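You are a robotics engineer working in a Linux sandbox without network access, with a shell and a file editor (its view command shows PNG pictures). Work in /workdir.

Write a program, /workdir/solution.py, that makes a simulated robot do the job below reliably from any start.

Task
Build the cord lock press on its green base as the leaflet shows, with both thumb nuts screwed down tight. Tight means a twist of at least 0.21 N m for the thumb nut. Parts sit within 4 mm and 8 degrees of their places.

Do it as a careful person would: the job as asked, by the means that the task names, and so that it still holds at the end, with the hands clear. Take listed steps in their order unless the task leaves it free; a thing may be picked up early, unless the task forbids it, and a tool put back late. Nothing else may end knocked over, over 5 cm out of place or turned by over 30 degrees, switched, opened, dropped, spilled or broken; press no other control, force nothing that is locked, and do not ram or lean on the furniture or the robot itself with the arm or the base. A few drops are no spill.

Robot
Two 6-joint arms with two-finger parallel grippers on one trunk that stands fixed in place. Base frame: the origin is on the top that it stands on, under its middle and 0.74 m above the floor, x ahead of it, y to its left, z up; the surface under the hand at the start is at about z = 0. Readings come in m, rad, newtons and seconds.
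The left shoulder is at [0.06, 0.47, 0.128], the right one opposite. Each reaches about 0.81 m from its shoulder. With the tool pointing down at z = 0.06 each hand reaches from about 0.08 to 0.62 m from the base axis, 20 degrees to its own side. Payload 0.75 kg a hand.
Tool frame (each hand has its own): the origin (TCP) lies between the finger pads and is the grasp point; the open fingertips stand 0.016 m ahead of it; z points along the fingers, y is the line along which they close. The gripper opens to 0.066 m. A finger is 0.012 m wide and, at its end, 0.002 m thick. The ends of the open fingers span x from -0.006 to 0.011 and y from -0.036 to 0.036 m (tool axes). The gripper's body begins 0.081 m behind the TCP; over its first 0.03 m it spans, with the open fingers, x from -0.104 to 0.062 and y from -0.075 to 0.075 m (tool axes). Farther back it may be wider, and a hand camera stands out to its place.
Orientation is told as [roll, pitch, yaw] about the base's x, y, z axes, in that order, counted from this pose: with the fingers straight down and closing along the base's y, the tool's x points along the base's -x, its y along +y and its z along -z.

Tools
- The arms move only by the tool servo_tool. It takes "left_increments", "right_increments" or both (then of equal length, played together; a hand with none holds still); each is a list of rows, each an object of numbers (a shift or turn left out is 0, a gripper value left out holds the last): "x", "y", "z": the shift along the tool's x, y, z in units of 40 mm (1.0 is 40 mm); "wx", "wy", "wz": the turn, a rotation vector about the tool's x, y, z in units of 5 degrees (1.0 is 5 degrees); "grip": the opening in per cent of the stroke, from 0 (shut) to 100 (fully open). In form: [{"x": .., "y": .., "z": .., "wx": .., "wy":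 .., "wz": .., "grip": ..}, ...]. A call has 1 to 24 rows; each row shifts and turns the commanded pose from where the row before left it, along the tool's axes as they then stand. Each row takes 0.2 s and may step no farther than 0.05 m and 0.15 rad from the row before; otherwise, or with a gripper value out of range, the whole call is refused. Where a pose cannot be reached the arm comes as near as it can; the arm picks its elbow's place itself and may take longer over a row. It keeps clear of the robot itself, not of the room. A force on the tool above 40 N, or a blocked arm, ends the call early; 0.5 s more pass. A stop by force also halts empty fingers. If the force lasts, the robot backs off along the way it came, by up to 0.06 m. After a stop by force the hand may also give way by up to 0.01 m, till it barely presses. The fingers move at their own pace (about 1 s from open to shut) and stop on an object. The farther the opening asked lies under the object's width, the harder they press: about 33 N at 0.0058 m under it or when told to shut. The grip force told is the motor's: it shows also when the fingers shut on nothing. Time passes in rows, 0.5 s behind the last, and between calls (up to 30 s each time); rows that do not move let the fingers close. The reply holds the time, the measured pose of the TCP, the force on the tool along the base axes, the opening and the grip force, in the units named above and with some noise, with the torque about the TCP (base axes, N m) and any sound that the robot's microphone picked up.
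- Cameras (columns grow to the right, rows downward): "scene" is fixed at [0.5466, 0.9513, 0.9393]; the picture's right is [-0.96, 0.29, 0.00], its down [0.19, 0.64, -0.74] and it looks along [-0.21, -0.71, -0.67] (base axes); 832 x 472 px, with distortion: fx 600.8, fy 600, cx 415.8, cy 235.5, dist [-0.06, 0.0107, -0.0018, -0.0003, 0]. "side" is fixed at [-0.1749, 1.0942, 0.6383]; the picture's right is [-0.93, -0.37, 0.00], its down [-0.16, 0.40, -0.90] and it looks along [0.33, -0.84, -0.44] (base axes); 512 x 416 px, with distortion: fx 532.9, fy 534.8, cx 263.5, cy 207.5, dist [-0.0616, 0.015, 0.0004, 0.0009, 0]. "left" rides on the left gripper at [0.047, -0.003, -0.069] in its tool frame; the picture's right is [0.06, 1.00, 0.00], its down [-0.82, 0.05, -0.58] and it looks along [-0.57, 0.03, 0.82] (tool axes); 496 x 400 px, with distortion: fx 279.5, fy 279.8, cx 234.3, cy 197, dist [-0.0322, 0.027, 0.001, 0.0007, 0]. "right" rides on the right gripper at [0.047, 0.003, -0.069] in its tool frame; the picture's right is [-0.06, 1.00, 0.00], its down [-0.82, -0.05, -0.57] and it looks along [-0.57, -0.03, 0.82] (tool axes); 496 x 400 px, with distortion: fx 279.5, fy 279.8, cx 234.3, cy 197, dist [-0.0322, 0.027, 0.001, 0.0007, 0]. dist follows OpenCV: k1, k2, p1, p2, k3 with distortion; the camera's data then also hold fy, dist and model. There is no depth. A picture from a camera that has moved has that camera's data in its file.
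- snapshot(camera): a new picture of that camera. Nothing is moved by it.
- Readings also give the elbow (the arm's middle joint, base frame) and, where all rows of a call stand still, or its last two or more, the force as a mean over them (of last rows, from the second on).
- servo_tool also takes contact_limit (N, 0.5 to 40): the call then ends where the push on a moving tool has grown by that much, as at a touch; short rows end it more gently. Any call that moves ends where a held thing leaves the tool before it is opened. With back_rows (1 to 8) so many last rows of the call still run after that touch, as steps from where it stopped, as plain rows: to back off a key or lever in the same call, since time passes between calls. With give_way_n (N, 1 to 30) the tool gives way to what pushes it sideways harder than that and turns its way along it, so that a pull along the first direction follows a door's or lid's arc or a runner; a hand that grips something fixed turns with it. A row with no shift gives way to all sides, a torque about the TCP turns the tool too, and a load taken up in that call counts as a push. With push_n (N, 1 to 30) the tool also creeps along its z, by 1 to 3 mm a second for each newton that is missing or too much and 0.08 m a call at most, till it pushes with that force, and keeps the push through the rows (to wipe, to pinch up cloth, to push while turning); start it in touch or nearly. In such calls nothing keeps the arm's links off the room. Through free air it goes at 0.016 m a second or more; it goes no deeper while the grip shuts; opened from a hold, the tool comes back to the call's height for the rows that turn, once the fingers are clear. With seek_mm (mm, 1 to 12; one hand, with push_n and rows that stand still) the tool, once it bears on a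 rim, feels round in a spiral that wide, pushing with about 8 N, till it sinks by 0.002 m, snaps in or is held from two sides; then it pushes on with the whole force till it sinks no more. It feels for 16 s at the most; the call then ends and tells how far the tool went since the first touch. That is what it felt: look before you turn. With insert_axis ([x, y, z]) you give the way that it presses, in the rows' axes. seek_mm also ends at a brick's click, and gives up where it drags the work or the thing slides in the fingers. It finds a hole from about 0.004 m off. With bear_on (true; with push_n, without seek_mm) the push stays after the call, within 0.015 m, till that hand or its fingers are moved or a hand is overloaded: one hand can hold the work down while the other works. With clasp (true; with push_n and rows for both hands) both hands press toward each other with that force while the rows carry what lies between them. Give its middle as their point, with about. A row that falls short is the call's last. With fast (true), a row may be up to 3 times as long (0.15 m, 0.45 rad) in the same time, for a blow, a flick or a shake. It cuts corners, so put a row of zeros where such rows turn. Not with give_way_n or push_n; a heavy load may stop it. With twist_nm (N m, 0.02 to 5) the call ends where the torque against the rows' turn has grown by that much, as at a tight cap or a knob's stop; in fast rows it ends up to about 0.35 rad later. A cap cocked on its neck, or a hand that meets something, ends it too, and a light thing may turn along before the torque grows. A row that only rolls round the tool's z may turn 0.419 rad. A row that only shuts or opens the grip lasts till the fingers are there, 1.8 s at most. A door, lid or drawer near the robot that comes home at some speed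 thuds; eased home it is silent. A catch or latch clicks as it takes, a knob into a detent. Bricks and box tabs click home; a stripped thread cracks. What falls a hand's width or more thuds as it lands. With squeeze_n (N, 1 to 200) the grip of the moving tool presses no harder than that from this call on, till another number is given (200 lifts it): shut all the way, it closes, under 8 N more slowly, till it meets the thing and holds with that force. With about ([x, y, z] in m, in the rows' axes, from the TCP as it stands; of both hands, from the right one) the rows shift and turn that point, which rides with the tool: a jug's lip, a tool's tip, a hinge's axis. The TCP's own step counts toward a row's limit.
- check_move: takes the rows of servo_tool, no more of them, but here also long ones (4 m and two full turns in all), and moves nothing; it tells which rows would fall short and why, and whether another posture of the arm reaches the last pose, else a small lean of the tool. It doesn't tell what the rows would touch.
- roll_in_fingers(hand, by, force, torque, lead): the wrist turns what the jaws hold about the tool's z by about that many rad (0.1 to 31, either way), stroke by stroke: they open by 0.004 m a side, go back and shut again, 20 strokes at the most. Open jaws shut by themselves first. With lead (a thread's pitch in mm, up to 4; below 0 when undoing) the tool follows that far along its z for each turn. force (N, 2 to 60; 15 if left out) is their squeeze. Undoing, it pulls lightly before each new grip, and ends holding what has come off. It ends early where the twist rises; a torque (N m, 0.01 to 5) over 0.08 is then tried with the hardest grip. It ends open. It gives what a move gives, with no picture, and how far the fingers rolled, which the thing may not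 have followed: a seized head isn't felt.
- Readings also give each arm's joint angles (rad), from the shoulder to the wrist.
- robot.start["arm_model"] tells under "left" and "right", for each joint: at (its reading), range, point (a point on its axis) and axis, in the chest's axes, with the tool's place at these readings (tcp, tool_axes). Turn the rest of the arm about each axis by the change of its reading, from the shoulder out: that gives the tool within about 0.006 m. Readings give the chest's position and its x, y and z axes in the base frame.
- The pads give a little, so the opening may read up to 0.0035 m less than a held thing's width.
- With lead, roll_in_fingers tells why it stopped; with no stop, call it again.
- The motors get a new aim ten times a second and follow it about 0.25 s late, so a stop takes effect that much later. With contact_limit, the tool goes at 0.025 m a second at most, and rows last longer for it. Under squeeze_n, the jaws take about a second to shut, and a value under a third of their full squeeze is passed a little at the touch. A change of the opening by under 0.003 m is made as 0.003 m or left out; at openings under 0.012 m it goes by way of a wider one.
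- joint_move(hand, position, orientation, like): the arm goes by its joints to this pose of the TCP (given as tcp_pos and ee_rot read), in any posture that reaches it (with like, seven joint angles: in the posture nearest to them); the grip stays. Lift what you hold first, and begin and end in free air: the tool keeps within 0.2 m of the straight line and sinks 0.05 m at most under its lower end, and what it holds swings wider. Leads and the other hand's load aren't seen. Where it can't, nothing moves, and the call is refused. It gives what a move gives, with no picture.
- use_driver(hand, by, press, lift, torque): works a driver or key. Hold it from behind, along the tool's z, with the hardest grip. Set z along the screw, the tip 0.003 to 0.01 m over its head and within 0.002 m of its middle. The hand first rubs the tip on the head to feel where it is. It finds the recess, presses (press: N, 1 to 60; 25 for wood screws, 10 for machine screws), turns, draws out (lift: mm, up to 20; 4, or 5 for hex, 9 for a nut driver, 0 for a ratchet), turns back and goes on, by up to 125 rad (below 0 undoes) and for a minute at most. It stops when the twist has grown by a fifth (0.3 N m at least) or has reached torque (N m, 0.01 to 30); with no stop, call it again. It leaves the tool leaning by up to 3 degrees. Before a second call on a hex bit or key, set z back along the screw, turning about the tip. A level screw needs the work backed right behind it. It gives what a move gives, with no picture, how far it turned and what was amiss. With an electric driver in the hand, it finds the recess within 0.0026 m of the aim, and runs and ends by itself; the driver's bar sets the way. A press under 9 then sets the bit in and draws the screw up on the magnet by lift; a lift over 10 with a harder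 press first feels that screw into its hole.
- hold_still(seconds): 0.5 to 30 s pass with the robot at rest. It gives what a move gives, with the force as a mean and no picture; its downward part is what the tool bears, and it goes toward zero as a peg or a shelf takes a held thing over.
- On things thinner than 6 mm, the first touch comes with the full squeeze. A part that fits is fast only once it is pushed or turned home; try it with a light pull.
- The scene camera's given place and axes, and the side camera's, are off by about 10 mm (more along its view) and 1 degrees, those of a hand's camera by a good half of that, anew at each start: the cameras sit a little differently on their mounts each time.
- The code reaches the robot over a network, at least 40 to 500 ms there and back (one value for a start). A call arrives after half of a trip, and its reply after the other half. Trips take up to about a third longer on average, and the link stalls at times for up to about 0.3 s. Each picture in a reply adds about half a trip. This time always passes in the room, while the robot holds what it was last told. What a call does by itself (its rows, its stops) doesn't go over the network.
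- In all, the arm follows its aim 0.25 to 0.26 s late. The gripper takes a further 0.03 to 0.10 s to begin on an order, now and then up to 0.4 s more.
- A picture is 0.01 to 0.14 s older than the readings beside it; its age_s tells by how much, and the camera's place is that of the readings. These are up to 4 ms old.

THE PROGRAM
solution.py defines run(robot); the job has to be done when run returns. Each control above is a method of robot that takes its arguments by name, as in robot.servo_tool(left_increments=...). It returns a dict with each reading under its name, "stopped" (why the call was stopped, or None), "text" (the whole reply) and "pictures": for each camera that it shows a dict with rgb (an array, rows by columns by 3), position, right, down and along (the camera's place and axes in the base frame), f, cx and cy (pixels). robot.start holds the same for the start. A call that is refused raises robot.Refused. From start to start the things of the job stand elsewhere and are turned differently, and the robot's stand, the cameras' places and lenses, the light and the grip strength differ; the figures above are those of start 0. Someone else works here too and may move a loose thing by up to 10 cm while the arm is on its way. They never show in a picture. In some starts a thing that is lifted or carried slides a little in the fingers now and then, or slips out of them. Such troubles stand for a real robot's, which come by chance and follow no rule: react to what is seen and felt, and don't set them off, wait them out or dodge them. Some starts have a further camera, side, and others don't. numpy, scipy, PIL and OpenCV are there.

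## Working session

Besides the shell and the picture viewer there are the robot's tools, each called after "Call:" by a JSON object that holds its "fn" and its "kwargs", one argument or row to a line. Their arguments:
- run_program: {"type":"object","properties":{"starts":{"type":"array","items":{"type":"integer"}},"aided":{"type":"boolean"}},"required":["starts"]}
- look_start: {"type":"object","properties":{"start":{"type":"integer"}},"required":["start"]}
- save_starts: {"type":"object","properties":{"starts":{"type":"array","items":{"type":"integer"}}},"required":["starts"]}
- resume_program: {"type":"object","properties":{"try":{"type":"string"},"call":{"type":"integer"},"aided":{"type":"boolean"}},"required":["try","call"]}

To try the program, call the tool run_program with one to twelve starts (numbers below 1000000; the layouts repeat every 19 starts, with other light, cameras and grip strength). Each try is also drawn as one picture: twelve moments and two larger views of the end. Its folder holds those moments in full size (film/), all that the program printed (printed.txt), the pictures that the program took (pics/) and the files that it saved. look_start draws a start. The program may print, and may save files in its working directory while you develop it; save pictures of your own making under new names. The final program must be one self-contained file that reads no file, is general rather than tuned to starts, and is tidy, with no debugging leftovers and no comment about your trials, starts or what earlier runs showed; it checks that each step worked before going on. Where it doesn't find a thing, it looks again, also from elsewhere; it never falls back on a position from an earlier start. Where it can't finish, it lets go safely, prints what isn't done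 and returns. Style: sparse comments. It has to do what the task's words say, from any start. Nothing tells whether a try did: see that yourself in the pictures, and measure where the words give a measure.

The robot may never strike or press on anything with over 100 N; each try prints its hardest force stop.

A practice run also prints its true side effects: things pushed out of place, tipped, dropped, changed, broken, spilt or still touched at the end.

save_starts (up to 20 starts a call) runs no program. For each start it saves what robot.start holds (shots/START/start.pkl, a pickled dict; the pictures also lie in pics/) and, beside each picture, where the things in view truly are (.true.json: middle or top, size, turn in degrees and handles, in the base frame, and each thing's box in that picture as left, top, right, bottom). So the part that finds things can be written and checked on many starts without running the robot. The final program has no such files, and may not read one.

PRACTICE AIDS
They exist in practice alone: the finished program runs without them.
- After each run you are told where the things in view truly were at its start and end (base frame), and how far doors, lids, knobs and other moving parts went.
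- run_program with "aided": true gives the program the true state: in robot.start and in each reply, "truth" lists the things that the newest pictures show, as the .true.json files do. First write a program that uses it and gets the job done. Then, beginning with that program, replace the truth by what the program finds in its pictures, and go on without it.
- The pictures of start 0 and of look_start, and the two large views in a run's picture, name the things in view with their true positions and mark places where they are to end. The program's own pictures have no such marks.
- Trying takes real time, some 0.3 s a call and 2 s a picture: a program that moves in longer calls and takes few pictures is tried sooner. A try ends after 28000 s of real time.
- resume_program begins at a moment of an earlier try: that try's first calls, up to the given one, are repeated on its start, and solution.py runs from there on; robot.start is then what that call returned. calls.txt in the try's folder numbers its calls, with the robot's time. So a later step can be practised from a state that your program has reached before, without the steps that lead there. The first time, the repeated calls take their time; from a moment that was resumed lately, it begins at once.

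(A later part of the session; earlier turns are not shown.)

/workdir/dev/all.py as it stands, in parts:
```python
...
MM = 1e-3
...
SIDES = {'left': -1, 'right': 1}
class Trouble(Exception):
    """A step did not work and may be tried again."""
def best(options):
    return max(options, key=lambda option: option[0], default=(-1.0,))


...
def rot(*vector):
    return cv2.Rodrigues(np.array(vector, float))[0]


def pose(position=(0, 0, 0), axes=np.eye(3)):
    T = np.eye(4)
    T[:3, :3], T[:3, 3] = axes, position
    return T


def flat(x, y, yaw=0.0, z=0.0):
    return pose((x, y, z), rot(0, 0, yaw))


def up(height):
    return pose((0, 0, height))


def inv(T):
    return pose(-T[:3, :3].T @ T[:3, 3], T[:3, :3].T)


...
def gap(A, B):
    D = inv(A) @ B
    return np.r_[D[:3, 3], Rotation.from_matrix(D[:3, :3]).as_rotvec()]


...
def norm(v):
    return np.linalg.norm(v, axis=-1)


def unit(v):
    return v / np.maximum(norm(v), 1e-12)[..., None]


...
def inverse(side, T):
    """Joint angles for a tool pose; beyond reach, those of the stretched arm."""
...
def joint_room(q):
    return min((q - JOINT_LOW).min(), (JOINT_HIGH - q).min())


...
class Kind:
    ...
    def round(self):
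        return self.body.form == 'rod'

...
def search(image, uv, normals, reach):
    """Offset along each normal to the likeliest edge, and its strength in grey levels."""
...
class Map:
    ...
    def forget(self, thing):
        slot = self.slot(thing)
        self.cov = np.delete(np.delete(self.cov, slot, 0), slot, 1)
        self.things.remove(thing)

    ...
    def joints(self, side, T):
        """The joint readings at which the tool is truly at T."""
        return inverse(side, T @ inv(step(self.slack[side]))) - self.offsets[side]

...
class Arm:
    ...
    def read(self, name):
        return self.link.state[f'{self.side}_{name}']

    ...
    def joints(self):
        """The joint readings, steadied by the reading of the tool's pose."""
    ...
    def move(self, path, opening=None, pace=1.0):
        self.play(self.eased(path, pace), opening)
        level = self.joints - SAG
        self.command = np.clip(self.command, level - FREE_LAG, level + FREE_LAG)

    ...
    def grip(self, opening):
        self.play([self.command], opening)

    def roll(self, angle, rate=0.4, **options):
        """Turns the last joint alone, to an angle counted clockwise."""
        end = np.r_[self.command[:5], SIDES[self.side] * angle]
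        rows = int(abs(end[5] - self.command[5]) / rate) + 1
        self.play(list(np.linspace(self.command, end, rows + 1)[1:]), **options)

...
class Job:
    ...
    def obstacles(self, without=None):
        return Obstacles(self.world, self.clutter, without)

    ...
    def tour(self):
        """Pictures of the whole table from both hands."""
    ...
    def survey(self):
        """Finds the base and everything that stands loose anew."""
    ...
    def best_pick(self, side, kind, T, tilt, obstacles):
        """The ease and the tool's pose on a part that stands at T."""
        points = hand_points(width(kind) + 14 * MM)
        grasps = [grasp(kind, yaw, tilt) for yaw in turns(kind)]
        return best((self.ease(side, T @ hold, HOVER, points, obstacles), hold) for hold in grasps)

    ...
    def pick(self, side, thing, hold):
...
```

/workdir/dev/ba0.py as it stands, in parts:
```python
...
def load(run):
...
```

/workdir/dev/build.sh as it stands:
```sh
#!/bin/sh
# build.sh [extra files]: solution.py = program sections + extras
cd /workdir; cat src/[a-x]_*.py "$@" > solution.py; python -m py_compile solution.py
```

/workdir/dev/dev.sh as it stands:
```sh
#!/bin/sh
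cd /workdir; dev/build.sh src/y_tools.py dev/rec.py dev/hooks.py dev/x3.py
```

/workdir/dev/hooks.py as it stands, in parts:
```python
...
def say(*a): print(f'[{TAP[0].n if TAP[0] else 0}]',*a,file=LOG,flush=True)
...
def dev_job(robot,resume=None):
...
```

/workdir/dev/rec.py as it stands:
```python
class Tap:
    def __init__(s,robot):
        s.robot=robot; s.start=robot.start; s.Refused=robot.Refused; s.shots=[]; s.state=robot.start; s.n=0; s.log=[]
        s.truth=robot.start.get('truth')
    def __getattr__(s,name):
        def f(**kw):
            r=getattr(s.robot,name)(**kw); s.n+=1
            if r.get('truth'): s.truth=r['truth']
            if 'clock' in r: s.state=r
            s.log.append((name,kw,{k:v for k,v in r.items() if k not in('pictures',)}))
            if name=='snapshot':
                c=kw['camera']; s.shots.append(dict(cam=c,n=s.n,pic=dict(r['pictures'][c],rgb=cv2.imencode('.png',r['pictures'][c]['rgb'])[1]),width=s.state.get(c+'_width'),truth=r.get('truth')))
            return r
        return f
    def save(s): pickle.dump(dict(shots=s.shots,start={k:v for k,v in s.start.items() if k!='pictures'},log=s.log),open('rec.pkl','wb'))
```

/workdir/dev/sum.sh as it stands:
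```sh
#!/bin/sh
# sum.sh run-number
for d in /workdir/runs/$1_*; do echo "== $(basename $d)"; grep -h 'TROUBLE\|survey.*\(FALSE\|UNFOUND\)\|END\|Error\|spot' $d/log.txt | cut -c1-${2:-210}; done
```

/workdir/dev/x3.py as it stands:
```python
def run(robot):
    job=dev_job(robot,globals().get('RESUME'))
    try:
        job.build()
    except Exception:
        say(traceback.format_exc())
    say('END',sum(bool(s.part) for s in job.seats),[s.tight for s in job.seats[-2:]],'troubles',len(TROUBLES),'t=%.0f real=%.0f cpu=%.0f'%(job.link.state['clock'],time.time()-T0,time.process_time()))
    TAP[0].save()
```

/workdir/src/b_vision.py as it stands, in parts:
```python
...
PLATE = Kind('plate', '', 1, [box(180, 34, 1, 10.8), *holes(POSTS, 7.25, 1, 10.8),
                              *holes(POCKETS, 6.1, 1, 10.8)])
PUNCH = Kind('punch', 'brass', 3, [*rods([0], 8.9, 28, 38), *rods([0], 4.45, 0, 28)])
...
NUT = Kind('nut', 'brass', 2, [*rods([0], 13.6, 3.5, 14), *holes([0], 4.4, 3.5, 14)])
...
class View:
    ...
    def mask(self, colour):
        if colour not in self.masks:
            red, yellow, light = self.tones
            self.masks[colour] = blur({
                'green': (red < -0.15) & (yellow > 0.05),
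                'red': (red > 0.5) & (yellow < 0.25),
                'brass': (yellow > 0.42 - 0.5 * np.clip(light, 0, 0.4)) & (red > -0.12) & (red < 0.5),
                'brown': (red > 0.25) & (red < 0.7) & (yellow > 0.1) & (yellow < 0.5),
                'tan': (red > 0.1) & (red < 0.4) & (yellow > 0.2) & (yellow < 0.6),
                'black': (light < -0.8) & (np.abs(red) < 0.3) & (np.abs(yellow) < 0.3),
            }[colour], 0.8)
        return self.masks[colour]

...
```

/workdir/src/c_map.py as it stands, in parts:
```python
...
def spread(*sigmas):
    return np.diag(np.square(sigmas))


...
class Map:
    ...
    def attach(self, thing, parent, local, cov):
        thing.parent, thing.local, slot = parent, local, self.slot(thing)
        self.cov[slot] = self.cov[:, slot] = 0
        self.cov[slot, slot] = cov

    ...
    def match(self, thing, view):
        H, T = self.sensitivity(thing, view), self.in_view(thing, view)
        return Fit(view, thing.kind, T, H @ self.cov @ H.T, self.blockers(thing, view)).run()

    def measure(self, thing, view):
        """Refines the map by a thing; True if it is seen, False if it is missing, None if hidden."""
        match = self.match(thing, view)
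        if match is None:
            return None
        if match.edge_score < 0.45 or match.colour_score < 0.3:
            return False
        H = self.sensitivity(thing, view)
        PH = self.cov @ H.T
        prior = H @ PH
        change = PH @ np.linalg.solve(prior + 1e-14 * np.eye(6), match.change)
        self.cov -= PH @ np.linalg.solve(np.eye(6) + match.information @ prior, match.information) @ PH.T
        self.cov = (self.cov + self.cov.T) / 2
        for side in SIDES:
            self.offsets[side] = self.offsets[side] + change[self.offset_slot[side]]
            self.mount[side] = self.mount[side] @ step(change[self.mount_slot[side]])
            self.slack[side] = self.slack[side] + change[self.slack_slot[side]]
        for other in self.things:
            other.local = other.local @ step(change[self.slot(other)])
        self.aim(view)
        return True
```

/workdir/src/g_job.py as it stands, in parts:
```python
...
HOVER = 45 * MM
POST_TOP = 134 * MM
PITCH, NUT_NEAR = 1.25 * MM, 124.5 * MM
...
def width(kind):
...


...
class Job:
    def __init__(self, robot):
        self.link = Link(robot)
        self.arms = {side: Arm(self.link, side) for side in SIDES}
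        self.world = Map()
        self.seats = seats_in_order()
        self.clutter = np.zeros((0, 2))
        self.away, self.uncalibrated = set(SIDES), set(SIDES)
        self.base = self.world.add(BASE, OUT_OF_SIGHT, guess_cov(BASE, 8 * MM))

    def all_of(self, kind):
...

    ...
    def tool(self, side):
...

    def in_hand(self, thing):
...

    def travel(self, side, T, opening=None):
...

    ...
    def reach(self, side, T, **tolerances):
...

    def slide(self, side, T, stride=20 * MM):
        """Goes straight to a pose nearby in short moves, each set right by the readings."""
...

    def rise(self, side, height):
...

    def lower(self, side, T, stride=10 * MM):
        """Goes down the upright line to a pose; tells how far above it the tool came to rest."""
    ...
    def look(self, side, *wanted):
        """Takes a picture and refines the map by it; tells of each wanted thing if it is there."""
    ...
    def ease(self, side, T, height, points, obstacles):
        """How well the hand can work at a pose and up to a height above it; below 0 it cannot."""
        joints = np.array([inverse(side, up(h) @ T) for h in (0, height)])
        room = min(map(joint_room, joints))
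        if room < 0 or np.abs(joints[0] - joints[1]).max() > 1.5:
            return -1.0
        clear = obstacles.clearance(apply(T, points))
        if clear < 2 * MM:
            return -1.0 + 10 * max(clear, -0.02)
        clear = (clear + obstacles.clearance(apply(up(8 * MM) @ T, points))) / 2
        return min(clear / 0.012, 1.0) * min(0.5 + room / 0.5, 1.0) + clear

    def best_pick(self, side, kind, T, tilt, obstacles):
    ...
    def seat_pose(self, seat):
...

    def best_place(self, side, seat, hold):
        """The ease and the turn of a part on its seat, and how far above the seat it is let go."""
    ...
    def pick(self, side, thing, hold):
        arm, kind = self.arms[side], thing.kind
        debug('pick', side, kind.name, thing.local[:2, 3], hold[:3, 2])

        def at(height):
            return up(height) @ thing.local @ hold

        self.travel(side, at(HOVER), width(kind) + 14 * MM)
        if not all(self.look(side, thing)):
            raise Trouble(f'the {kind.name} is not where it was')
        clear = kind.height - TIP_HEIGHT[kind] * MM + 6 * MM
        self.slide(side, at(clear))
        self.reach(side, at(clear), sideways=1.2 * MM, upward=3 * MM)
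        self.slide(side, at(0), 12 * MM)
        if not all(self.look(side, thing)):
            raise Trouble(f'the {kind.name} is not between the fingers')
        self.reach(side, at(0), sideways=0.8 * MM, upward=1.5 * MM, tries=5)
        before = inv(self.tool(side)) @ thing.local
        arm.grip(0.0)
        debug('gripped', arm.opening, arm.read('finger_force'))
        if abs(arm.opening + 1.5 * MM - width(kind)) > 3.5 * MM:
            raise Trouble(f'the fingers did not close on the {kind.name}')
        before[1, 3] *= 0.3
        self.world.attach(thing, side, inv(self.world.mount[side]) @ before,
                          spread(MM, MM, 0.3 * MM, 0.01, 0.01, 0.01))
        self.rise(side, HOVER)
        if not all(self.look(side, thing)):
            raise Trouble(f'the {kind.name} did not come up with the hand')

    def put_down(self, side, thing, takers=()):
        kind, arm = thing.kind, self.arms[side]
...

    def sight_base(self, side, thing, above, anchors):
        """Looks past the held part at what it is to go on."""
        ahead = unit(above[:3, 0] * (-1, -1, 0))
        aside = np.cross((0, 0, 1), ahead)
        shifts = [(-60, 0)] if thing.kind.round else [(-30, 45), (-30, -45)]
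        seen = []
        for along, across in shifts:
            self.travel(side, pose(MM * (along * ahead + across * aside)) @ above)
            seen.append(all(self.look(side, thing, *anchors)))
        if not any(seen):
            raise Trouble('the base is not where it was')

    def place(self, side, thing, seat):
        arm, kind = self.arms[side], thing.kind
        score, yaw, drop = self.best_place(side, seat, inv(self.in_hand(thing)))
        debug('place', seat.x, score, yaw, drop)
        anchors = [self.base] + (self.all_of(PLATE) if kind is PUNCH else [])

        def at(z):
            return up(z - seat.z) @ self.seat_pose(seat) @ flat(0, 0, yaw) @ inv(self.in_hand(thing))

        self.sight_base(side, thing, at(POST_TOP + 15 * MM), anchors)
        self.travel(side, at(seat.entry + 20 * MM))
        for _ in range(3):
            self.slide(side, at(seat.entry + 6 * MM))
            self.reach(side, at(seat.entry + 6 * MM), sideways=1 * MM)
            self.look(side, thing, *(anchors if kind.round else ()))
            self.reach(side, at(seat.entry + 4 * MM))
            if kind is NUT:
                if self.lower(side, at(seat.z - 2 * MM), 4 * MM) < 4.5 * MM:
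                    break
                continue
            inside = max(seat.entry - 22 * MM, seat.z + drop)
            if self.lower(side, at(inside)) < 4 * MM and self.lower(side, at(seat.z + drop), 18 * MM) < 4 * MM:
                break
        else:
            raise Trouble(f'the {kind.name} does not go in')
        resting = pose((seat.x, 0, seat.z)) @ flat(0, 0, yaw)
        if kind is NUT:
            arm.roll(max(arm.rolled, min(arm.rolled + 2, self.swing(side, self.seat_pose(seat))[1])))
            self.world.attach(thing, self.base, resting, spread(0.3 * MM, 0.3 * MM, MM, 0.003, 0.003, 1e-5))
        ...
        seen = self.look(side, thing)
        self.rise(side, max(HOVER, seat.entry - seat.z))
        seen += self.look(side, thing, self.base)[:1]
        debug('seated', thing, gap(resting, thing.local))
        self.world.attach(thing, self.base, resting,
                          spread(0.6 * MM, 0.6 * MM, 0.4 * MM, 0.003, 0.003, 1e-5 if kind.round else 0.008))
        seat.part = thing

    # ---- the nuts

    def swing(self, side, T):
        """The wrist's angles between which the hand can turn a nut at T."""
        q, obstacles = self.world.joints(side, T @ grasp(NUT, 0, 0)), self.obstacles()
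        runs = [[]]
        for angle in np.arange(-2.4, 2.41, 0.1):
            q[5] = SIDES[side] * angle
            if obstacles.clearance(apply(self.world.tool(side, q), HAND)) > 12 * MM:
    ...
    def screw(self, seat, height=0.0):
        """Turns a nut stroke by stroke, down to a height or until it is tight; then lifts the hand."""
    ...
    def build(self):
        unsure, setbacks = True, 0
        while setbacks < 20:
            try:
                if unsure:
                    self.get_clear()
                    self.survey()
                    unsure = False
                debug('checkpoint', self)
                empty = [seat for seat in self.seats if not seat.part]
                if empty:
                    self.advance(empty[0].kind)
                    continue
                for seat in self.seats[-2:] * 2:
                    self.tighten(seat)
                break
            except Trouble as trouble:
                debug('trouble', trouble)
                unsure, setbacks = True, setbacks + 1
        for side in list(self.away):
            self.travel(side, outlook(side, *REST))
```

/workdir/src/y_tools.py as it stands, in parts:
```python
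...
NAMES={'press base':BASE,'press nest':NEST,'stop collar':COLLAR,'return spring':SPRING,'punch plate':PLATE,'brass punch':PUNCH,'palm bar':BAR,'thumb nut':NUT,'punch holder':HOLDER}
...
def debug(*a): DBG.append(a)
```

View /workdir/dev/v.png

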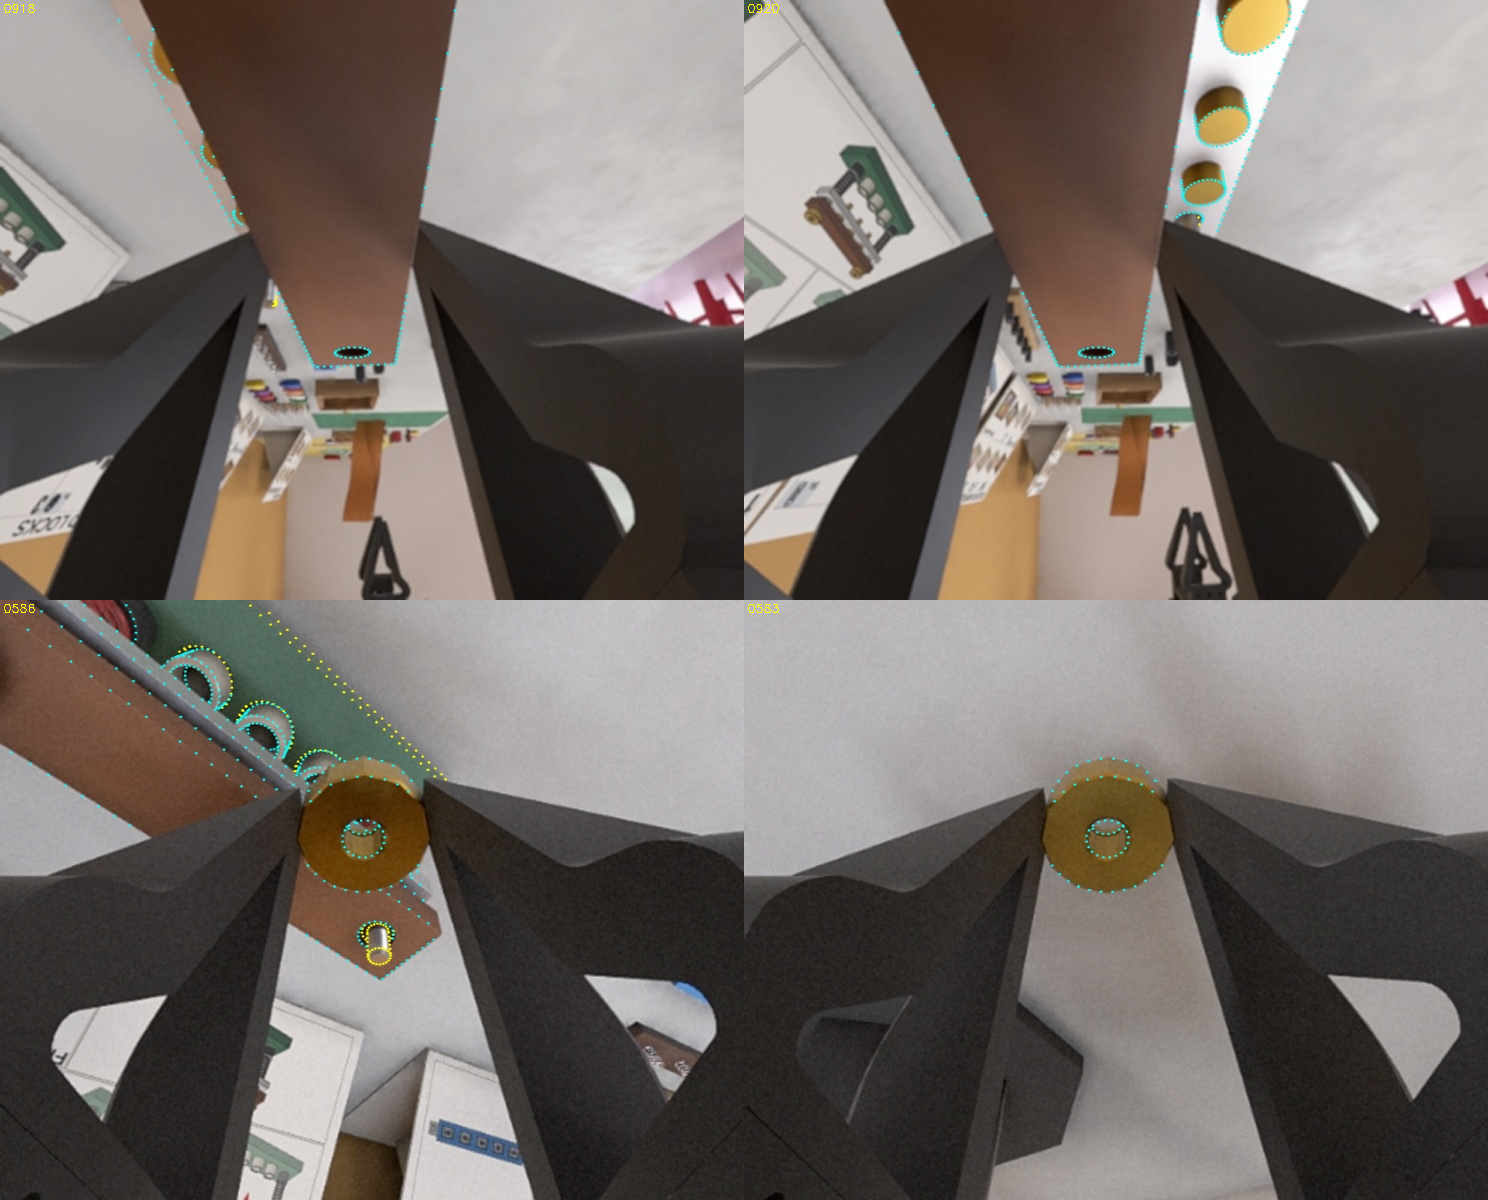

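```bash
cd /workdir; cat > dev/slip.py <<'E'
import sys,re,glob
for d in sorted(sum((glob.glob(f'/workdir/runs/{a}*') for a in sys.argv[1:]),[])):
    out=[];prev=None
    for l in open(d+'/log.txt'):
        if ' pick ' in l: prev=None
        if 'left the tool' in l: out.append(l.split()[0]+'DROP')
        m=re.search(r'^\[(\d+)\] look (\w+)=True hand \[(.*?)\] axis \[(.*?)\]',l)
        if m:
            p=[float(x) for x in m[3].split()]+[float(x) for x in m[4].split()]
            if prev and (max(abs(a-b) for a,b in zip(p[:3],prev[:3]))>1.5 or max(abs(a-b) for a,b in zip(p[3:],prev[3:]))>3): out.append(f'{m[1]}:{m[2]}({p[0]-prev[0]:.0f},{p[2]-prev[2]:.0f}mm,{p[3]-prev[3]:.0f}d)')
            prev=p
    print(d[-12:],*out)
E
python dev/slip.py 016 012 013; python - <<'E'
import pickle
d=pickle.load(open('/workdir/runs/016_start6/rec.pkl','rb'))
for n in (677,678,679,680,681):
    name,kw,r=d['log'][n-1]; print(n,name,r.get('right_tcp_pos'),r.get('right_width'),r.get('right_finger_force'), r.get('text','')[-160:] if n==680 else '')
E
cat runs/016_start6/printed.txt | head
```

```text
s/012_start4
s/013_start4
s/016_start0 81:nest(1,-0mm,-4d)
s/016_start1
s/016_start3
s/016_start5
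s/016_start6 [680]DROP 744:plate(1,4mm,-1d)
s/016_start7
677 servo_tool [0.1866, -0.0082, 0.035] 0.0338 29.6 
678 servo_tool [0.1876, -0.007, 0.063] 0.0338 28.8 
679 snapshot None None None 
680 servo_tool [0.1886, -0.0029, 0.1132] 0.0 22.9 xes: [[1.0, 0.0, 0.0], [0.0, 1.0, 0.0], [0.0, 0.0, 1.0]]
stopped in row 3 (right hand): the held thing left the tool; the commanded pose is now the measured one
681 servo_tool [0.1887, -0.0025, 0.1132] 0.0099 0.0 
```

```bash
cd /workdir; python - <<'E'
def sub(f,a,b):
    s=open(f).read(); assert s.count(a)==1,(f,a,s.count(a)); open(f,'w').write(s.replace(a,b))
sub('src/b_vision.py',"& (red > -0.12) & (red < 0.5),","& (red > -0.12)\n                & (red < 0.35 + 0.35 * yellow),")
sub('src/c_map.py',"if match.edge_score < 0.45 or match.colour_score < 0.3:","if match.edge_score < 0.45 or (match.colour_score < 0.3 and thing.parent not in SIDES):")
g='src/g_job.py'
sub(g,"""        self.clutter = np.zeros((0, 2))
""","""        self.clutter = np.zeros((0, 2))
        self.attempt, self.failed = None, []
""")
sub(g,"""        return min(clear / 0.012, 1.0) * min(0.5 + room / 0.5, 1.0) + clear
""","""        failures = sum(hand == side and norm(gap(T, B) / np.repeat([0.02, 0.3], 3)) < 1 for hand, B in self.failed)
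        return (min(clear / 0.012, 1.0) * min(0.5 + room / 0.5, 1.0) + clear) * 0.6 ** failures
""")
sub(g,"""        self.travel(side, at(HOVER), width(kind) + 14 * MM)
        if not all(self.look(side, thing)):
            raise Trouble(f'the {kind.name} is not where it was')
""","""        self.attempt = side, at(0)
        self.travel(side, at(HOVER), width(kind) + 14 * MM)
        if not all(self.look(side, thing)):
            raise Trouble(f'the {kind.name} is not where it was')
""")
sub(g,"""            raise Trouble(f'the {kind.name} did not come up with the hand')
""","""            raise Trouble(f'the {kind.name} did not come up with the hand')
        self.attempt = None
""")
s=open(g).read()
old=s[s.index('    def sight_base'):s.index('    # ---- the nuts')]
new='''    def sight_base(self, side, thing, above, anchors):
        """Looks past the held part at what it is to go on."""
        ahead = unit(above[:3, 0] * (-1, -1, 0))
        aside = np.cross((0, 0, 1), ahead)
        shifts = [(-60, 0)] * thing.kind.round + [(-30, y * sign) for y in (50, 90) for sign in (1, -1)]
        sightings = 0
        for along, across in shifts:
            T = pose(MM * (along * ahead + across * aside)) @ above
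            if joint_room(inverse(side, T)) > -0.05 and sightings < 2 - thing.kind.round:
                self.travel(side, T)
                sightings += all(self.look(side, *anchors))
        if not sightings:
            raise Trouble('the base is not where it was')

    def place(self, side, thing, seat):
        arm, kind = self.arms[side], thing.kind
        score, yaw, drop = self.best_place(side, seat, inv(self.in_hand(thing)))
        debug('place', seat.x, score, yaw, drop)
        if score < 0:
            raise Trouble(f'the {kind.name} sits badly in the fingers')
        anchors = [self.base] + (self.all_of(PLATE) if kind is PUNCH else [])

        def at(z):
            return up(z - seat.z) @ self.seat_pose(seat) @ flat(0, 0, yaw) @ inv(self.in_hand(thing))

        def goes_in():
            if kind is NUT:
                return self.lower(side, at(seat.z - 2 * MM), 4 * MM) < 4.5 * MM
            end = seat.z + drop
            if self.lower(side, at(max(seat.entry - 22 * MM, end))) > 4 * MM:
                return False
            self.lower(side, at(end), 18 * MM)
            self.look(side, thing)
            return self.tool(side)[2, 3] - at(end)[2, 3] < 4 * MM

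        self.sight_base(side, thing, at(POST_TOP + 15 * MM), anchors)
        self.travel(side, at(seat.entry + 20 * MM))
        self.attempt = side, at(seat.z + drop)
        for _ in range(3):
            self.slide(side, at(seat.entry + 6 * MM))
            self.reach(side, at(seat.entry + 6 * MM), sideways=1 * MM)
            self.look(side, thing, *(anchors if kind.round else ()))
            self.reach(side, at(seat.entry + 4 * MM))
            if goes_in():
                break
        else:
            raise Trouble(f'the {kind.name} does not go in')
        self.attempt = None
        resting = pose((seat.x, 0, seat.z)) @ flat(0, 0, yaw)
        if kind is NUT:
            arm.roll(max(arm.rolled, min(arm.rolled + 2, self.swing(side, self.seat_pose(seat))[1])))
            self.world.attach(thing, self.base, resting, spread(0.3 * MM, 0.3 * MM, MM, 0.003, 0.003, 1e-5))
            seat.part, seat.side = thing, side
            self.screw(seat, NUT_NEAR)
            return
        arm.grip(width(kind) + 10 * MM)
        self.world.attach(thing, self.base, resting,
                          spread(0.7 * MM, 0.7 * MM, 1.5 * MM, 0.01, 0.01, 1e-5 if kind.round else 0.01))
        seat.part = thing
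        self.rise(side, max(HOVER, seat.entry - seat.z))
        seen = self.look(side, thing, self.base)
        debug('seated', thing, gap(resting, thing.local))
        self.world.attach(thing, self.base, resting,
                          spread(0.6 * MM, 0.6 * MM, 0.4 * MM, 0.003, 0.003, 1e-5 if kind.round else 0.008))

'''
open(g,'w').write(s.replace(old,new))
sub(g,"""                unsure, setbacks = True, setbacks + 1
""","""                self.failed += [self.attempt] if self.attempt else []
                unsure, setbacks, self.attempt = True, setbacks + 1, None
""")
E
dev/dev.sh
```

```text
(no output)
```

Call:
{"fn": "run_program", "kwargs": {
  "starts": [10,11,12,13,14,15],
  "aided": true
}}

```text
start 10: the program ran to its end; ended at 1211 s after 836 calls; force stops 0; side effects: none; picture: runs/017_start10/film.png
truly, at the start (base frame, m): press base middle [0.148, -0.133, 0.067], turned -79.0 degrees; press nest middle [0.138, 0.114, 0.013], turned 112.0 degrees; brass punch middle [0.303, -0.177, 0.019], turned -11.0 degrees; press nest middle [0.244, 0.093, 0.013], turned -166.0 degrees; brass punch middle [0.192, -0.276, 0.019], turned -92.0 degrees; press nest middle [0.253, -0.023, 0.013], turned 176.0 degrees; brass punch middle [0.463, -0.171, 0.019], turned -48.0 degrees; stop collar middle [0.404, -0.154, 0.01], turned 81.0 degrees; return spring middle [0.463, 0.158, 0.023], turned 117.0 degrees; stop collar middle [0.186, 0.009, 0.01], turned 4.0 degrees; return spring middle [0.421, 0.102, 0.023], turned -138.0 degrees; punch plate middle [0.334, 0.106, 0.006], turned 102.0 degrees; palm bar middle [0.459, -0.034, 0.007], turned -91.0 degrees; thumb nut middle [0.395, -0.404, 0.007], turned 34.0 degrees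; thumb nut middle [0.506, -0.391, 0.007], turned 63.0 degrees; large housing middle [0.27, 0.235, 0.018], turned -82.0 degrees
truly, at the end (base frame, m): press base middle [0.148, -0.133, 0.067], turned -80.0 degrees; press nest middle [0.154, -0.169, 0.028], turned -56.0 degrees; brass punch middle [0.141, -0.097, 0.088], turned 105.0 degrees; press nest middle [0.141, -0.098, 0.028], turned -84.0 degrees; brass punch middle [0.148, -0.134, 0.089], turned 21.0 degrees; press nest middle [0.148, -0.133, 0.028], turned -143.0 degrees; brass punch middle [0.153, -0.169, 0.089], turned -126.0 degrees; stop collar middle [0.161, -0.204, 0.032], turned -161.0 degrees; return spring middle [0.161, -0.205, 0.064], turned 34.0 degrees; stop collar middle [0.135, -0.062, 0.032], turned 61.0 degrees; return spring middle [0.135, -0.063, 0.064], turned -101.0 degrees; punch plate middle [0.147, -0.133, 0.092], turned 100.0 degrees; palm bar middle [0.147, -0.133, 0.115], turned -80.0 degrees; thumb nut middle [0.135, -0.062, 0.128], turned -123.0 degrees; thumb nut middle [0.16, -0.204, 0.129], turned 4.0 degrees; large housing middle [0.245, 0.305, 0.018], turned -106.0 degrees

start 11: the program ran to its end; ended at 1225 s after 772 calls; force stops 0; side effects: none; picture: runs/017_start11/film.png
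truly, at the start (base frame, m): press base middle [0.355, -0.107, 0.067], turned -100.0 degrees; press nest middle [0.209, -0.182, 0.013], turned 17.0 degrees; brass punch middle [0.27, -0.349, 0.019], turned 104.0 degrees; press nest middle [0.114, 0.036, 0.013], turned 10.0 degrees; brass punch middle [0.403, -0.378, 0.019], turned 12.0 degrees; press nest middle [0.24, 0.091, 0.013], turned -83.0 degrees; brass punch middle [0.455, 0.014, 0.019], turned -87.0 degrees; stop collar middle [0.464, 0.095, 0.01], turned 88.0 degrees; return spring middle [0.186, 0.112, 0.023], turned 24.0 degrees; stop collar middle [0.327, 0.065, 0.01], turned -123.0 degrees; return spring middle [0.44, -0.325, 0.023], turned -3.0 degrees; punch plate middle [0.161, -0.088, 0.006], turned -174.0 degrees; palm bar middle [0.472, -0.132, 0.007], turned 74.0 degrees; thumb nut middle [0.353, -0.4, 0.007], turned 164.0 degrees; thumb nut middle [0.473, -0.265, 0.007], turned -51.0 degrees; punch holder middle [0.31, -0.27, 0.012], turned 0.0 degrees
truly, at the end (base frame, m): press base middle [0.356, -0.107, 0.067], turned -100.0 degrees; press nest middle [0.35, -0.142, 0.028], turned -113.0 degrees; brass punch middle [0.361, -0.072, 0.089], turned -162.0 degrees; press nest middle [0.356, -0.107, 0.028], turned 165.0 degrees; brass punch middle [0.349, -0.143, 0.089], turned -132.0 degrees; press nest middle [0.362, -0.071, 0.028], turned -94.0 degrees; brass punch middle [0.355, -0.107, 0.089], turned -37.0 degrees; stop collar middle [0.343, -0.178, 0.032], turned 111.0 degrees; return spring middle [0.367, -0.035, 0.064], turned 73.0 degrees; stop collar middle [0.368, -0.036, 0.032], turned -65.0 degrees; return spring middle [0.344, -0.179, 0.064], turned -169.0 degrees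; punch plate middle [0.356, -0.107, 0.092], turned 81.0 degrees; palm bar middle [0.356, -0.107, 0.116], turned 80.0 degrees; thumb nut middle [0.368, -0.036, 0.131], turned 148.0 degrees; thumb nut middle [0.344, -0.178, 0.128], turned 46.0 degrees; large housing middle [0.26, 0.39, 0.018], turned -85.0 degrees

start 12: the program ran to its end; ended at 1487 s after 864 calls; force stops 0; side effects: none; picture: runs/017_start12/film.png
truly, at the start (base frame, m): press base middle [0.34, 0.024, 0.067], turned -95.0 degrees; press nest middle [0.392, 0.253, 0.013], turned 174.0 degrees; brass punch middle [0.191, -0.129, 0.019], turned -87.0 degrees; press nest middle [0.248, 0.014, 0.013], turned -90.0 degrees; brass punch middle [0.427, -0.034, 0.019], turned -31.0 degrees; press nest middle [0.393, 0.321, 0.013], turned -93.0 degrees; brass punch middle [0.203, -0.062, 0.019], turned 92.0 degrees; stop collar middle [0.202, 0.305, 0.01], turned -31.0 degrees; return spring middle [0.496, 0.244, 0.023], turned 143.0 degrees; stop collar middle [0.339, 0.226, 0.01], turned -48.0 degrees; return spring middle [0.481, -0.109, 0.023], turned -5.0 degrees; punch plate middle [0.156, 0.159, 0.006], turned -142.0 degrees; palm bar middle [0.483, 0.01, 0.007], turned -86.0 degrees; thumb nut middle [0.451, -0.198, 0.007], turned -78.0 degrees; thumb nut middle [0.131, -0.074, 0.007], turned 40.0 degrees; punch holder middle [0.31, -0.12, 0.012], turned 0.0 degrees
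truly, at the end (base frame, m): press base middle [0.34, 0.023, 0.067], turned -96.0 degrees; press nest middle [0.337, -0.012, 0.028], turned 53.0 degrees; brass punch middle [0.337, -0.012, 0.089], turned 180.0 degrees; press nest middle [0.34, 0.023, 0.028], turned 40.0 degrees; brass punch middle [0.34, 0.024, 0.089], turned -53.0 degrees; press nest middle [0.344, 0.06, 0.028], turned -38.0 degrees; brass punch middle [0.344, 0.06, 0.089], turned 177.0 degrees; stop collar middle [0.347, 0.095, 0.032], turned -140.0 degrees; return spring middle [0.347, 0.095, 0.064], turned -151.0 degrees; return spring middle [0.333, -0.05, 0.064], turned -12.0 degrees; punch plate middle [0.341, 0.024, 0.092], turned 84.0 degrees; palm bar middle [0.341, 0.024, 0.115], turned -96.0 degrees; thumb nut middle [0.333, -0.048, 0.128], turned 130.0 degrees; thumb nut middle [0.347, 0.095, 0.13], turned -150.0 degrees; large housing middle [0.245, 0.455, 0.018], turned -106.0 degrees; large housing middle [0.27, 0.385, 0.018], turned -82.0 degrees

start 13: the program ran to its end; ended at 1309 s after 865 calls; force stops 0; side effects: none; picture: runs/017_start13/film.png
truly, at the start (base frame, m): press base middle [0.347, -0.124, 0.067], turned -87.0 degrees; press nest middle [0.295, 0.172, 0.013], turned 38.0 degrees; brass punch middle [0.298, 0.076, 0.019], turned -23.0 degrees; press nest middle [0.196, -0.217, 0.013], turned 90.0 degrees; brass punch middle [0.153, -0.233, 0.019], turned 131.0 degrees; press nest middle [0.355, 0.099, 0.013], turned -150.0 degrees; brass punch middle [0.353, 0.016, 0.019], turned 100.0 degrees; stop collar middle [0.402, 0.03, 0.01], turned -94.0 degrees; return spring middle [0.149, 0.007, 0.023], turned -104.0 degrees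; stop collar middle [0.435, 0.123, 0.01], turned -33.0 degrees; return spring middle [0.444, -0.237, 0.023], turned -81.0 degrees; punch plate middle [0.165, -0.071, 0.006], turned -5.0 degrees; palm bar middle [0.459, -0.036, 0.007], turned -91.0 degrees; thumb nut middle [0.454, -0.423, 0.007], turned 118.0 degrees; thumb nut middle [0.18, -0.147, 0.007], turned 19.0 degrees; large housing middle [0.27, 0.235, 0.018], turned -82.0 degrees
truly, at the end (base frame, m): press base middle [0.346, -0.124, 0.067], turned -87.0 degrees; press nest middle [0.344, -0.087, 0.028], turned 71.0 degrees; brass punch middle [0.346, -0.123, 0.089], turned -168.0 degrees; press nest middle [0.347, -0.124, 0.028], turned 31.0 degrees; brass punch middle [0.348, -0.159, 0.089], turned 48.0 degrees; press nest middle [0.348, -0.159, 0.028], turned 76.0 degrees; brass punch middle [0.344, -0.088, 0.089], turned 72.0 degrees; stop collar middle [0.35, -0.195, 0.032], turned -52.0 degrees; return spring middle [0.35, -0.197, 0.064], turned 112.0 degrees; stop collar middle [0.342, -0.051, 0.032], turned 28.0 degrees; return spring middle [0.342, -0.051, 0.064], turned -109.0 degrees; punch plate middle [0.346, -0.124, 0.092], turned -87.0 degrees; palm bar middle [0.345, -0.124, 0.115], turned 93.0 degrees; thumb nut middle [0.35, -0.195, 0.129], turned -174.0 degrees; thumb nut middle [0.342, -0.052, 0.129], turned -47.0 degrees; large housing middle [0.26, 0.39, 0.018], turned -85.0 degrees

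start 14: the program ran to its end; ended at 1125 s after 621 calls; force stops 0; side effects: none; picture: runs/017_start14/film.png
truly, at the start (base frame, m): press base middle [0.299, -0.127, 0.067], turned -90.0 degrees; press nest middle [0.376, 0.155, 0.013], turned -140.0 degrees; brass punch middle [0.394, -0.295, 0.019], turned 141.0 degrees; press nest middle [0.386, -0.244, 0.013], turned -130.0 degrees; brass punch middle [0.155, -0.216, 0.019], turned 134.0 degrees; press nest middle [0.423, 0.101, 0.013], turned -166.0 degrees; brass punch middle [0.144, -0.274, 0.019], turned -68.0 degrees; stop collar middle [0.237, 0.007, 0.01], turned 37.0 degrees; return spring middle [0.365, 0.037, 0.023], turned -147.0 degrees; stop collar middle [0.199, -0.19, 0.01], turned 124.0 degrees; return spring middle [0.287, 0.07, 0.023], turned -10.0 degrees; punch plate middle [0.124, -0.089, 0.006], turned 2.0 degrees; palm bar middle [0.451, -0.13, 0.007], turned -93.0 degrees; thumb nut middle [0.091, -0.178, 0.007], turned -106.0 degrees; thumb nut middle [0.255, -0.349, 0.007], turned -95.0 degrees; large plunger middle [0.44, 0.427, 0.023], turned -90.0 degrees
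truly, at the end (base frame, m): press base middle [0.299, -0.127, 0.067], turned -90.0 degrees; press nest middle [0.3, -0.09, 0.028], turned 125.0 degrees; brass punch middle [0.478, -0.188, 0.008], turned -171.0 degrees; press nest middle [0.299, -0.126, 0.028], turned -26.0 degrees; brass punch middle [0.298, -0.162, 0.089], turned -63.0 degrees; press nest middle [0.299, -0.162, 0.028], turned 59.0 degrees; brass punch middle [0.298, -0.09, 0.089], turned 21.0 degrees; stop collar middle [0.299, -0.055, 0.032], turned -10.0 degrees; return spring middle [0.3, -0.055, 0.064], turned -67.0 degrees; stop collar middle [0.299, -0.198, 0.032], turned -90.0 degrees; return spring middle [0.299, -0.199, 0.064], turned 50.0 degrees; punch plate middle [0.299, -0.126, 0.092], turned 90.0 degrees; palm bar middle [0.451, -0.13, 0.007], turned -93.0 degrees; thumb nut middle [0.091, -0.178, 0.007], turned -106.0 degrees; thumb nut middle [0.255, -0.349, 0.007], turned -95.0 degrees; large housing middle [0.21, 0.39, 0.018], turned -85.0 degrees

start 15: the program ran to its end; ended at 1042 s after 669 calls; force stops 0; side effects: none; picture: runs/017_start15/film.png
truly, at the start (base frame, m): press base middle [0.348, 0.001, 0.067], turned -94.0 degrees; press nest middle [0.151, 0.122, 0.013], turned -99.0 degrees; brass punch middle [0.162, -0.004, 0.019], turned 172.0 degrees; press nest middle [0.17, 0.045, 0.013], turned -30.0 degrees; brass punch middle [0.243, 0.0, 0.019], turned 176.0 degrees; press nest middle [0.362, 0.153, 0.013], turned 103.0 degrees; brass punch middle [0.478, -0.311, 0.019], turned -148.0 degrees; stop collar middle [0.439, 0.076, 0.01], turned -85.0 degrees; return spring middle [0.49, 0.192, 0.023], turned -77.0 degrees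; stop collar middle [0.313, 0.239, 0.01], turned -50.0 degrees; return spring middle [0.267, 0.223, 0.023], turned 10.0 degrees; punch plate middle [0.238, -0.309, 0.006], turned 130.0 degrees; palm bar middle [0.497, -0.045, 0.007], turned -89.0 degrees; thumb nut middle [0.215, -0.052, 0.007], turned 166.0 degrees; thumb nut middle [0.422, -0.132, 0.007], turned 136.0 degrees; punch holder middle [0.31, -0.17, 0.012], turned 0.0 degrees
truly, at the end (base frame, m): press base middle [0.348, 0.001, 0.067], turned -94.0 degrees; press nest middle [0.346, -0.035, 0.028], turned 136.0 degrees; brass punch middle [0.184, 0.031, 0.008], turned 157.0 degrees; press nest middle [0.349, 0.0, 0.028], turned 113.0 degrees; brass punch middle [0.35, 0.036, 0.089], turned 81.0 degrees; press nest middle [0.35, 0.037, 0.028], turned 4.0 degrees; brass punch middle [0.348, 0.0, 0.089], turned 44.0 degrees; stop collar middle [0.344, -0.071, 0.032], turned -93.0 degrees; return spring middle [0.343, -0.071, 0.064], turned 48.0 degrees; stop collar middle [0.353, 0.072, 0.032], turned 16.0 degrees; return spring middle [0.354, 0.074, 0.064], turned 98.0 degrees; punch plate middle [0.348, 0.0, 0.092], turned 86.0 degrees; palm bar middle [0.497, -0.045, 0.007], turned -89.0 degrees; thumb nut middle [0.215, -0.052, 0.007], turned 166.0 degrees; thumb nut middle [0.422, -0.132, 0.007], turned 136.0 degrees; large housing middle [0.26, 0.49, 0.018], turned -85.0 degrees
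```

```bash
cd /workdir; dev/sum.sh 017 170; python dev/slip.py 017
```

```text
== 017_start10
[278] spot 1.2048 [0.27 0.05]
[836] END 14 [True, True] troubles 0 t=1210 real=1835 cpu=79
== 017_start11
[772] END 14 [True, True] troubles 0 t=1225 real=1755 cpu=75
== 017_start12
[516] TROUBLE the left arm stopped in row 1 (left hand): the held thing left the tool; the commanded pose is now the measured one
[564] survey 16 clutter 1448 UNFOUND press nest [0.337, -0.012, 0.028] yaw 53.0 tilt 0 UNFOUND brass punch [0.337, -0.011, 0.089] yaw -180.0 tilt 0 UNFOUND brass punch [0
[864] END 14 [True, True] troubles 1 t=1487 real=1937 cpu=93
== 017_start13
[126] TROUBLE the nest sits badly in the fingers
[131] spot 1.4153 [0.29 0.15]
[865] END 14 [True, True] troubles 1 t=1308 real=1949 cpu=110
== 017_start14
[120] spot 1.2601 [0.21 0.1 ]
[412] TROUBLE the right arm stopped in row 9 (right hand): the held thing left the tool; the commanded pose is now the measured one
[456] survey 15 clutter 1769 FALSE holder [ 0.26 -0.27  0.01] UNFOUND brass punch [0.478, -0.188, 0.008] yaw -171.0 tilt 81
[492] TROUBLE no punch was found
[537] survey 16 clutter 1723 FALSE holder [ 0.26 -0.27  0.01] FALSE punch [ 0.52 -0.29  0.02] UNFOUND brass punch [0.478, -0.188, 0.008] yaw -171.0 tilt 81
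[537] TROUBLE no hand can bring a punch to its place
[579] survey 15 clutter 1742 FALSE holder [ 0.26 -0.27  0.01] UNFOUND brass punch [0.478, -0.188, 0.008] yaw -171.0 tilt 81
[579] TROUBLE no punch was found
[621] survey 15 clutter 1734 FALSE holder [ 0.26 -0.27  0.01] UNFOUND brass punch [0.478, -0.188, 0.008] yaw -171.0 tilt 81
[621] TROUBLE no punch was found
    if len(TROUBLES)>MAXT: raise KeyError('too many')
KeyError: 'too many'
[621] END 10 [False, False] troubles 5 t=1124 real=1188 cpu=127
== 017_start15
[496] TROUBLE the right arm stopped in row 8 (right hand): the held thing left the tool; the commanded pose is now the measured one
[543] survey 15 clutter 1572 UNFOUND brass punch [0.184, 0.031, 0.008] yaw 157.0 tilt 81 UNFOUND press nest [0.35, 0.037, 0.028] yaw 4.0 tilt 0 UNFOUND return spring [0.3
[543] TROUBLE no punch was found
[585] survey 15 clutter 1571 UNFOUND brass punch [0.184, 0.031, 0.008] yaw 157.0 tilt 81 UNFOUND return spring [0.343, -0.071, 0.064] yaw 48.0 tilt 0
[585] TROUBLE no punch was found
[627] survey 15 clutter 1587 UNFOUND brass punch [0.184, 0.031, 0.008] yaw 157.0 tilt 81 UNFOUND return spring [0.343, -0.071, 0.064] yaw 48.0 tilt 0
[627] TROUBLE no punch was found
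[669] survey 15 clutter 1574 UNFOUND brass punch [0.184, 0.031, 0.008] yaw 157.0 tilt 81 UNFOUND return spring [0.343, -0.071, 0.064] yaw 48.0 tilt 0
[669] TROUBLE no punch was found
    if len(TROUBLES)>MAXT: raise KeyError('too many')
KeyError: 'too many'
[669] END 10 [False, False] troubles 5 t=1042 real=1150 cpu=134
/017_start10
/017_start11
/017_start12 242:spring(1,-2mm,1d) [516]DROP
/017_start13 98:nest(-0,2mm,1d)
/017_start14 356:plate(0,5mm,-1d) [412]DROP
/017_start15 81:nest(-1,-2mm,1d) 238:collar(0,2mm,-0d) 462:punch(2,1mm,-2d) [496]DROP
```

```bash
cd /workdir; cat > dev/drops.py <<'E'
import sys,re,glob,pickle
for d in sorted(sum((glob.glob(f'/workdir/runs/{a}*') for a in sys.argv[1:]),[])):
    L=open(d+'/log.txt').read().splitlines(); rec=None
    for i,l in enumerate(L):
        if 'left the tool' in l and 'TROUBLE' in l:
            n=int(l[1:l.index(']')]); side='left' if 'the left' in l else 'right'; rec=rec or pickle.load(open(d+'/rec.pkl','rb'))
            pk=[x for x in L[:i] if ' pick ' in x][-1]; n0=int(L[0][1:L[0].index(']')])
            prev=[r for nm,kw,r in rec['log'][:n-1] if 'clock' in r][-1]; r=rec['log'][n-1][2]
            print(d[-11:],pk[:48],'from',prev[side+'_tcp_pos'],'at',r[side+'_tcp_pos'])
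E
python dev/drops.py 016 017; grep -A3 '^\[564\] survey' runs/017_start12/log.txt | cut -c1-100; grep -E 'stroke|stop|pick .* nut' runs/017_start11/log.txt | cut -c1-70 | awk '{printf "%s | ", $0}' | sed 's/stroke//g' | cut -c1-1500
```

```text
/016_start6 [665] pick right plate [ 0.19 -0.01] [ 0.  0. -1 from [0.1876, -0.007, 0.063] at [0.1886, -0.0029, 0.1132]
017_start12 [506] pick left nut [ 0.12 -0.08] [ 0.  0. -1.] from [0.1264, -0.0791, 0.0368] at [0.1262, -0.0798, 0.0389]
017_start14 [399] pick right punch [ 0.39 -0.3 ] [ 0.  0. -1 from [0.3933, -0.2923, 0.0903] at [0.382, -0.1863, 0.1817]
017_start15 [475] pick right punch [ 0.17 -0.  ] [ 0.  0. -1 from [0.1662, -0.0095, 0.0877] at [0.1827, -0.0004, 0.1121]
[564] survey 16 clutter 1448 UNFOUND press nest [0.337, -0.012, 0.028] yaw 53.0 tilt 0 UNFOUND brass
[564] CHECKPOINT t=934 real=985
[564] pick right nut [ 0.44 -0.2 ] [ 0.  0. -1.]
[564] route right 1 0.0
[492] pick right nut [ 0.47 -0.27] [ 0.  0. -1.] | [533]  4.8 0.0897 0.0571 0.1283 | [542]  4.8 0.1465 0.0718 0.1277 | [551]  4.8 0.1439 0.1072 0.1265 | [559]  4.8 0.1588 0.0667 0.1248 | [565] pick right nut [ 0.35 -0.4 ] [ 0.  0. -1.] | [599]  4.8 0.0975 0.0614 0.1281 | [605]  4.8 0.119 0.0582 0.1274 | [611]  4.8 0.137 0.0714 0.1263 | [618]  4.8 0.091 0.0885 0.1256 | [641]  4.8 0.1543 0.0719 0.1242 | [649]  4.8 0.0839 0.0636 0.1233 | [656]  4.8 0.1259 0.0622 0.1221 | [664] stop the right arm stopped in row 21 (right hand): the torque gr | [664]  4.3692 -0.0512 0.0518 0.1208 | [688] stop the right arm stopped in row 10 (right hand): the torque gr | [688]  2.5832 -0.2431 0.0816 0.1245 | [706]  4.8 0.5956 0.0775 0.1237 | [715] stop the right arm stopped in row 3 (right hand): the torque gre | [715]  0.0542 -0.2822 0.1219 0.1228 | 
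```

```bash
cd /workdir; cat > dev/x6.py <<'E'
def run(robot):
    job=dev_job(robot); rng=np.random.default_rng(int(abs(robot.start['left_tcp_pos'][0])*1e6))
    try:
        job.survey(); debug('checkpoint',job)
        for thing in [t for t in job.world.things if t.kind.round]:
            k=thing.kind
            sc,side,hold=best((s,side,h) for side in SIDES for s,h in [job.best_pick(side,k,thing.local,0.0,job.obstacles(thing))])
            if sc<.3: continue
            try:
                job.pick(side,thing,hold); arm=job.arms[side]
                T=job.tool(side); h=rng.uniform(0,.09); a=rng.uniform(0,7); tl=rng.choice([0,0,.3,.7])
                A=up(h)@T@pose(axes=rot(0,-tl,0)); B=pose((.04*np.cos(a),.04*np.sin(a),.01))@A
                if joint_room(inverse(side,A))<0 or joint_room(inverse(side,B))<0: A=T; B=up(.03)@T
                job.travel(side,A); arm.move([job.world.joints(side,B)],width(k)+.02,pace=.4); say('DROP',k.name,A[:3,3],tl)
            except Trouble as e: say('TROUBLE',e)
            job.world.forget(thing)
        views=job.tour(); debug('checkpoint',job)
        seen={}
        for sh in TAP[0].shots[-20:]:
            for t in sh['truth'] or []:
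                if t['name'] in NAMES: seen[(t['name'],*np.round(t['centre'],2))]=t
        for t in sorted(seen.values(),key=lambda t:t['name']): say('REST',t['name'],t['centre'],t['yaw'],t.get('tilt'))
    except Exception: say(traceback.format_exc())
    TAP[0].save()
E
dev/build.sh src/y_tools.py dev/rec.py dev/hooks.py dev/x6.py; python - <<'E'
import pickle
d=pickle.load(open('/workdir/runs/017_start15/rec.pkl','rb'))
print([t for s in d['shots'][-20:] for t in s['truth'] if t.get('tilt')][0])
E
```

```text
{'name': 'brass punch', 'centre': [0.184, 0.031, 0.008], 'size': [0.018, 0.018, 0.038], 'yaw': 157.0, 'tilt': 81, 'foot_top_z': [-0.005, 0.02]}
```

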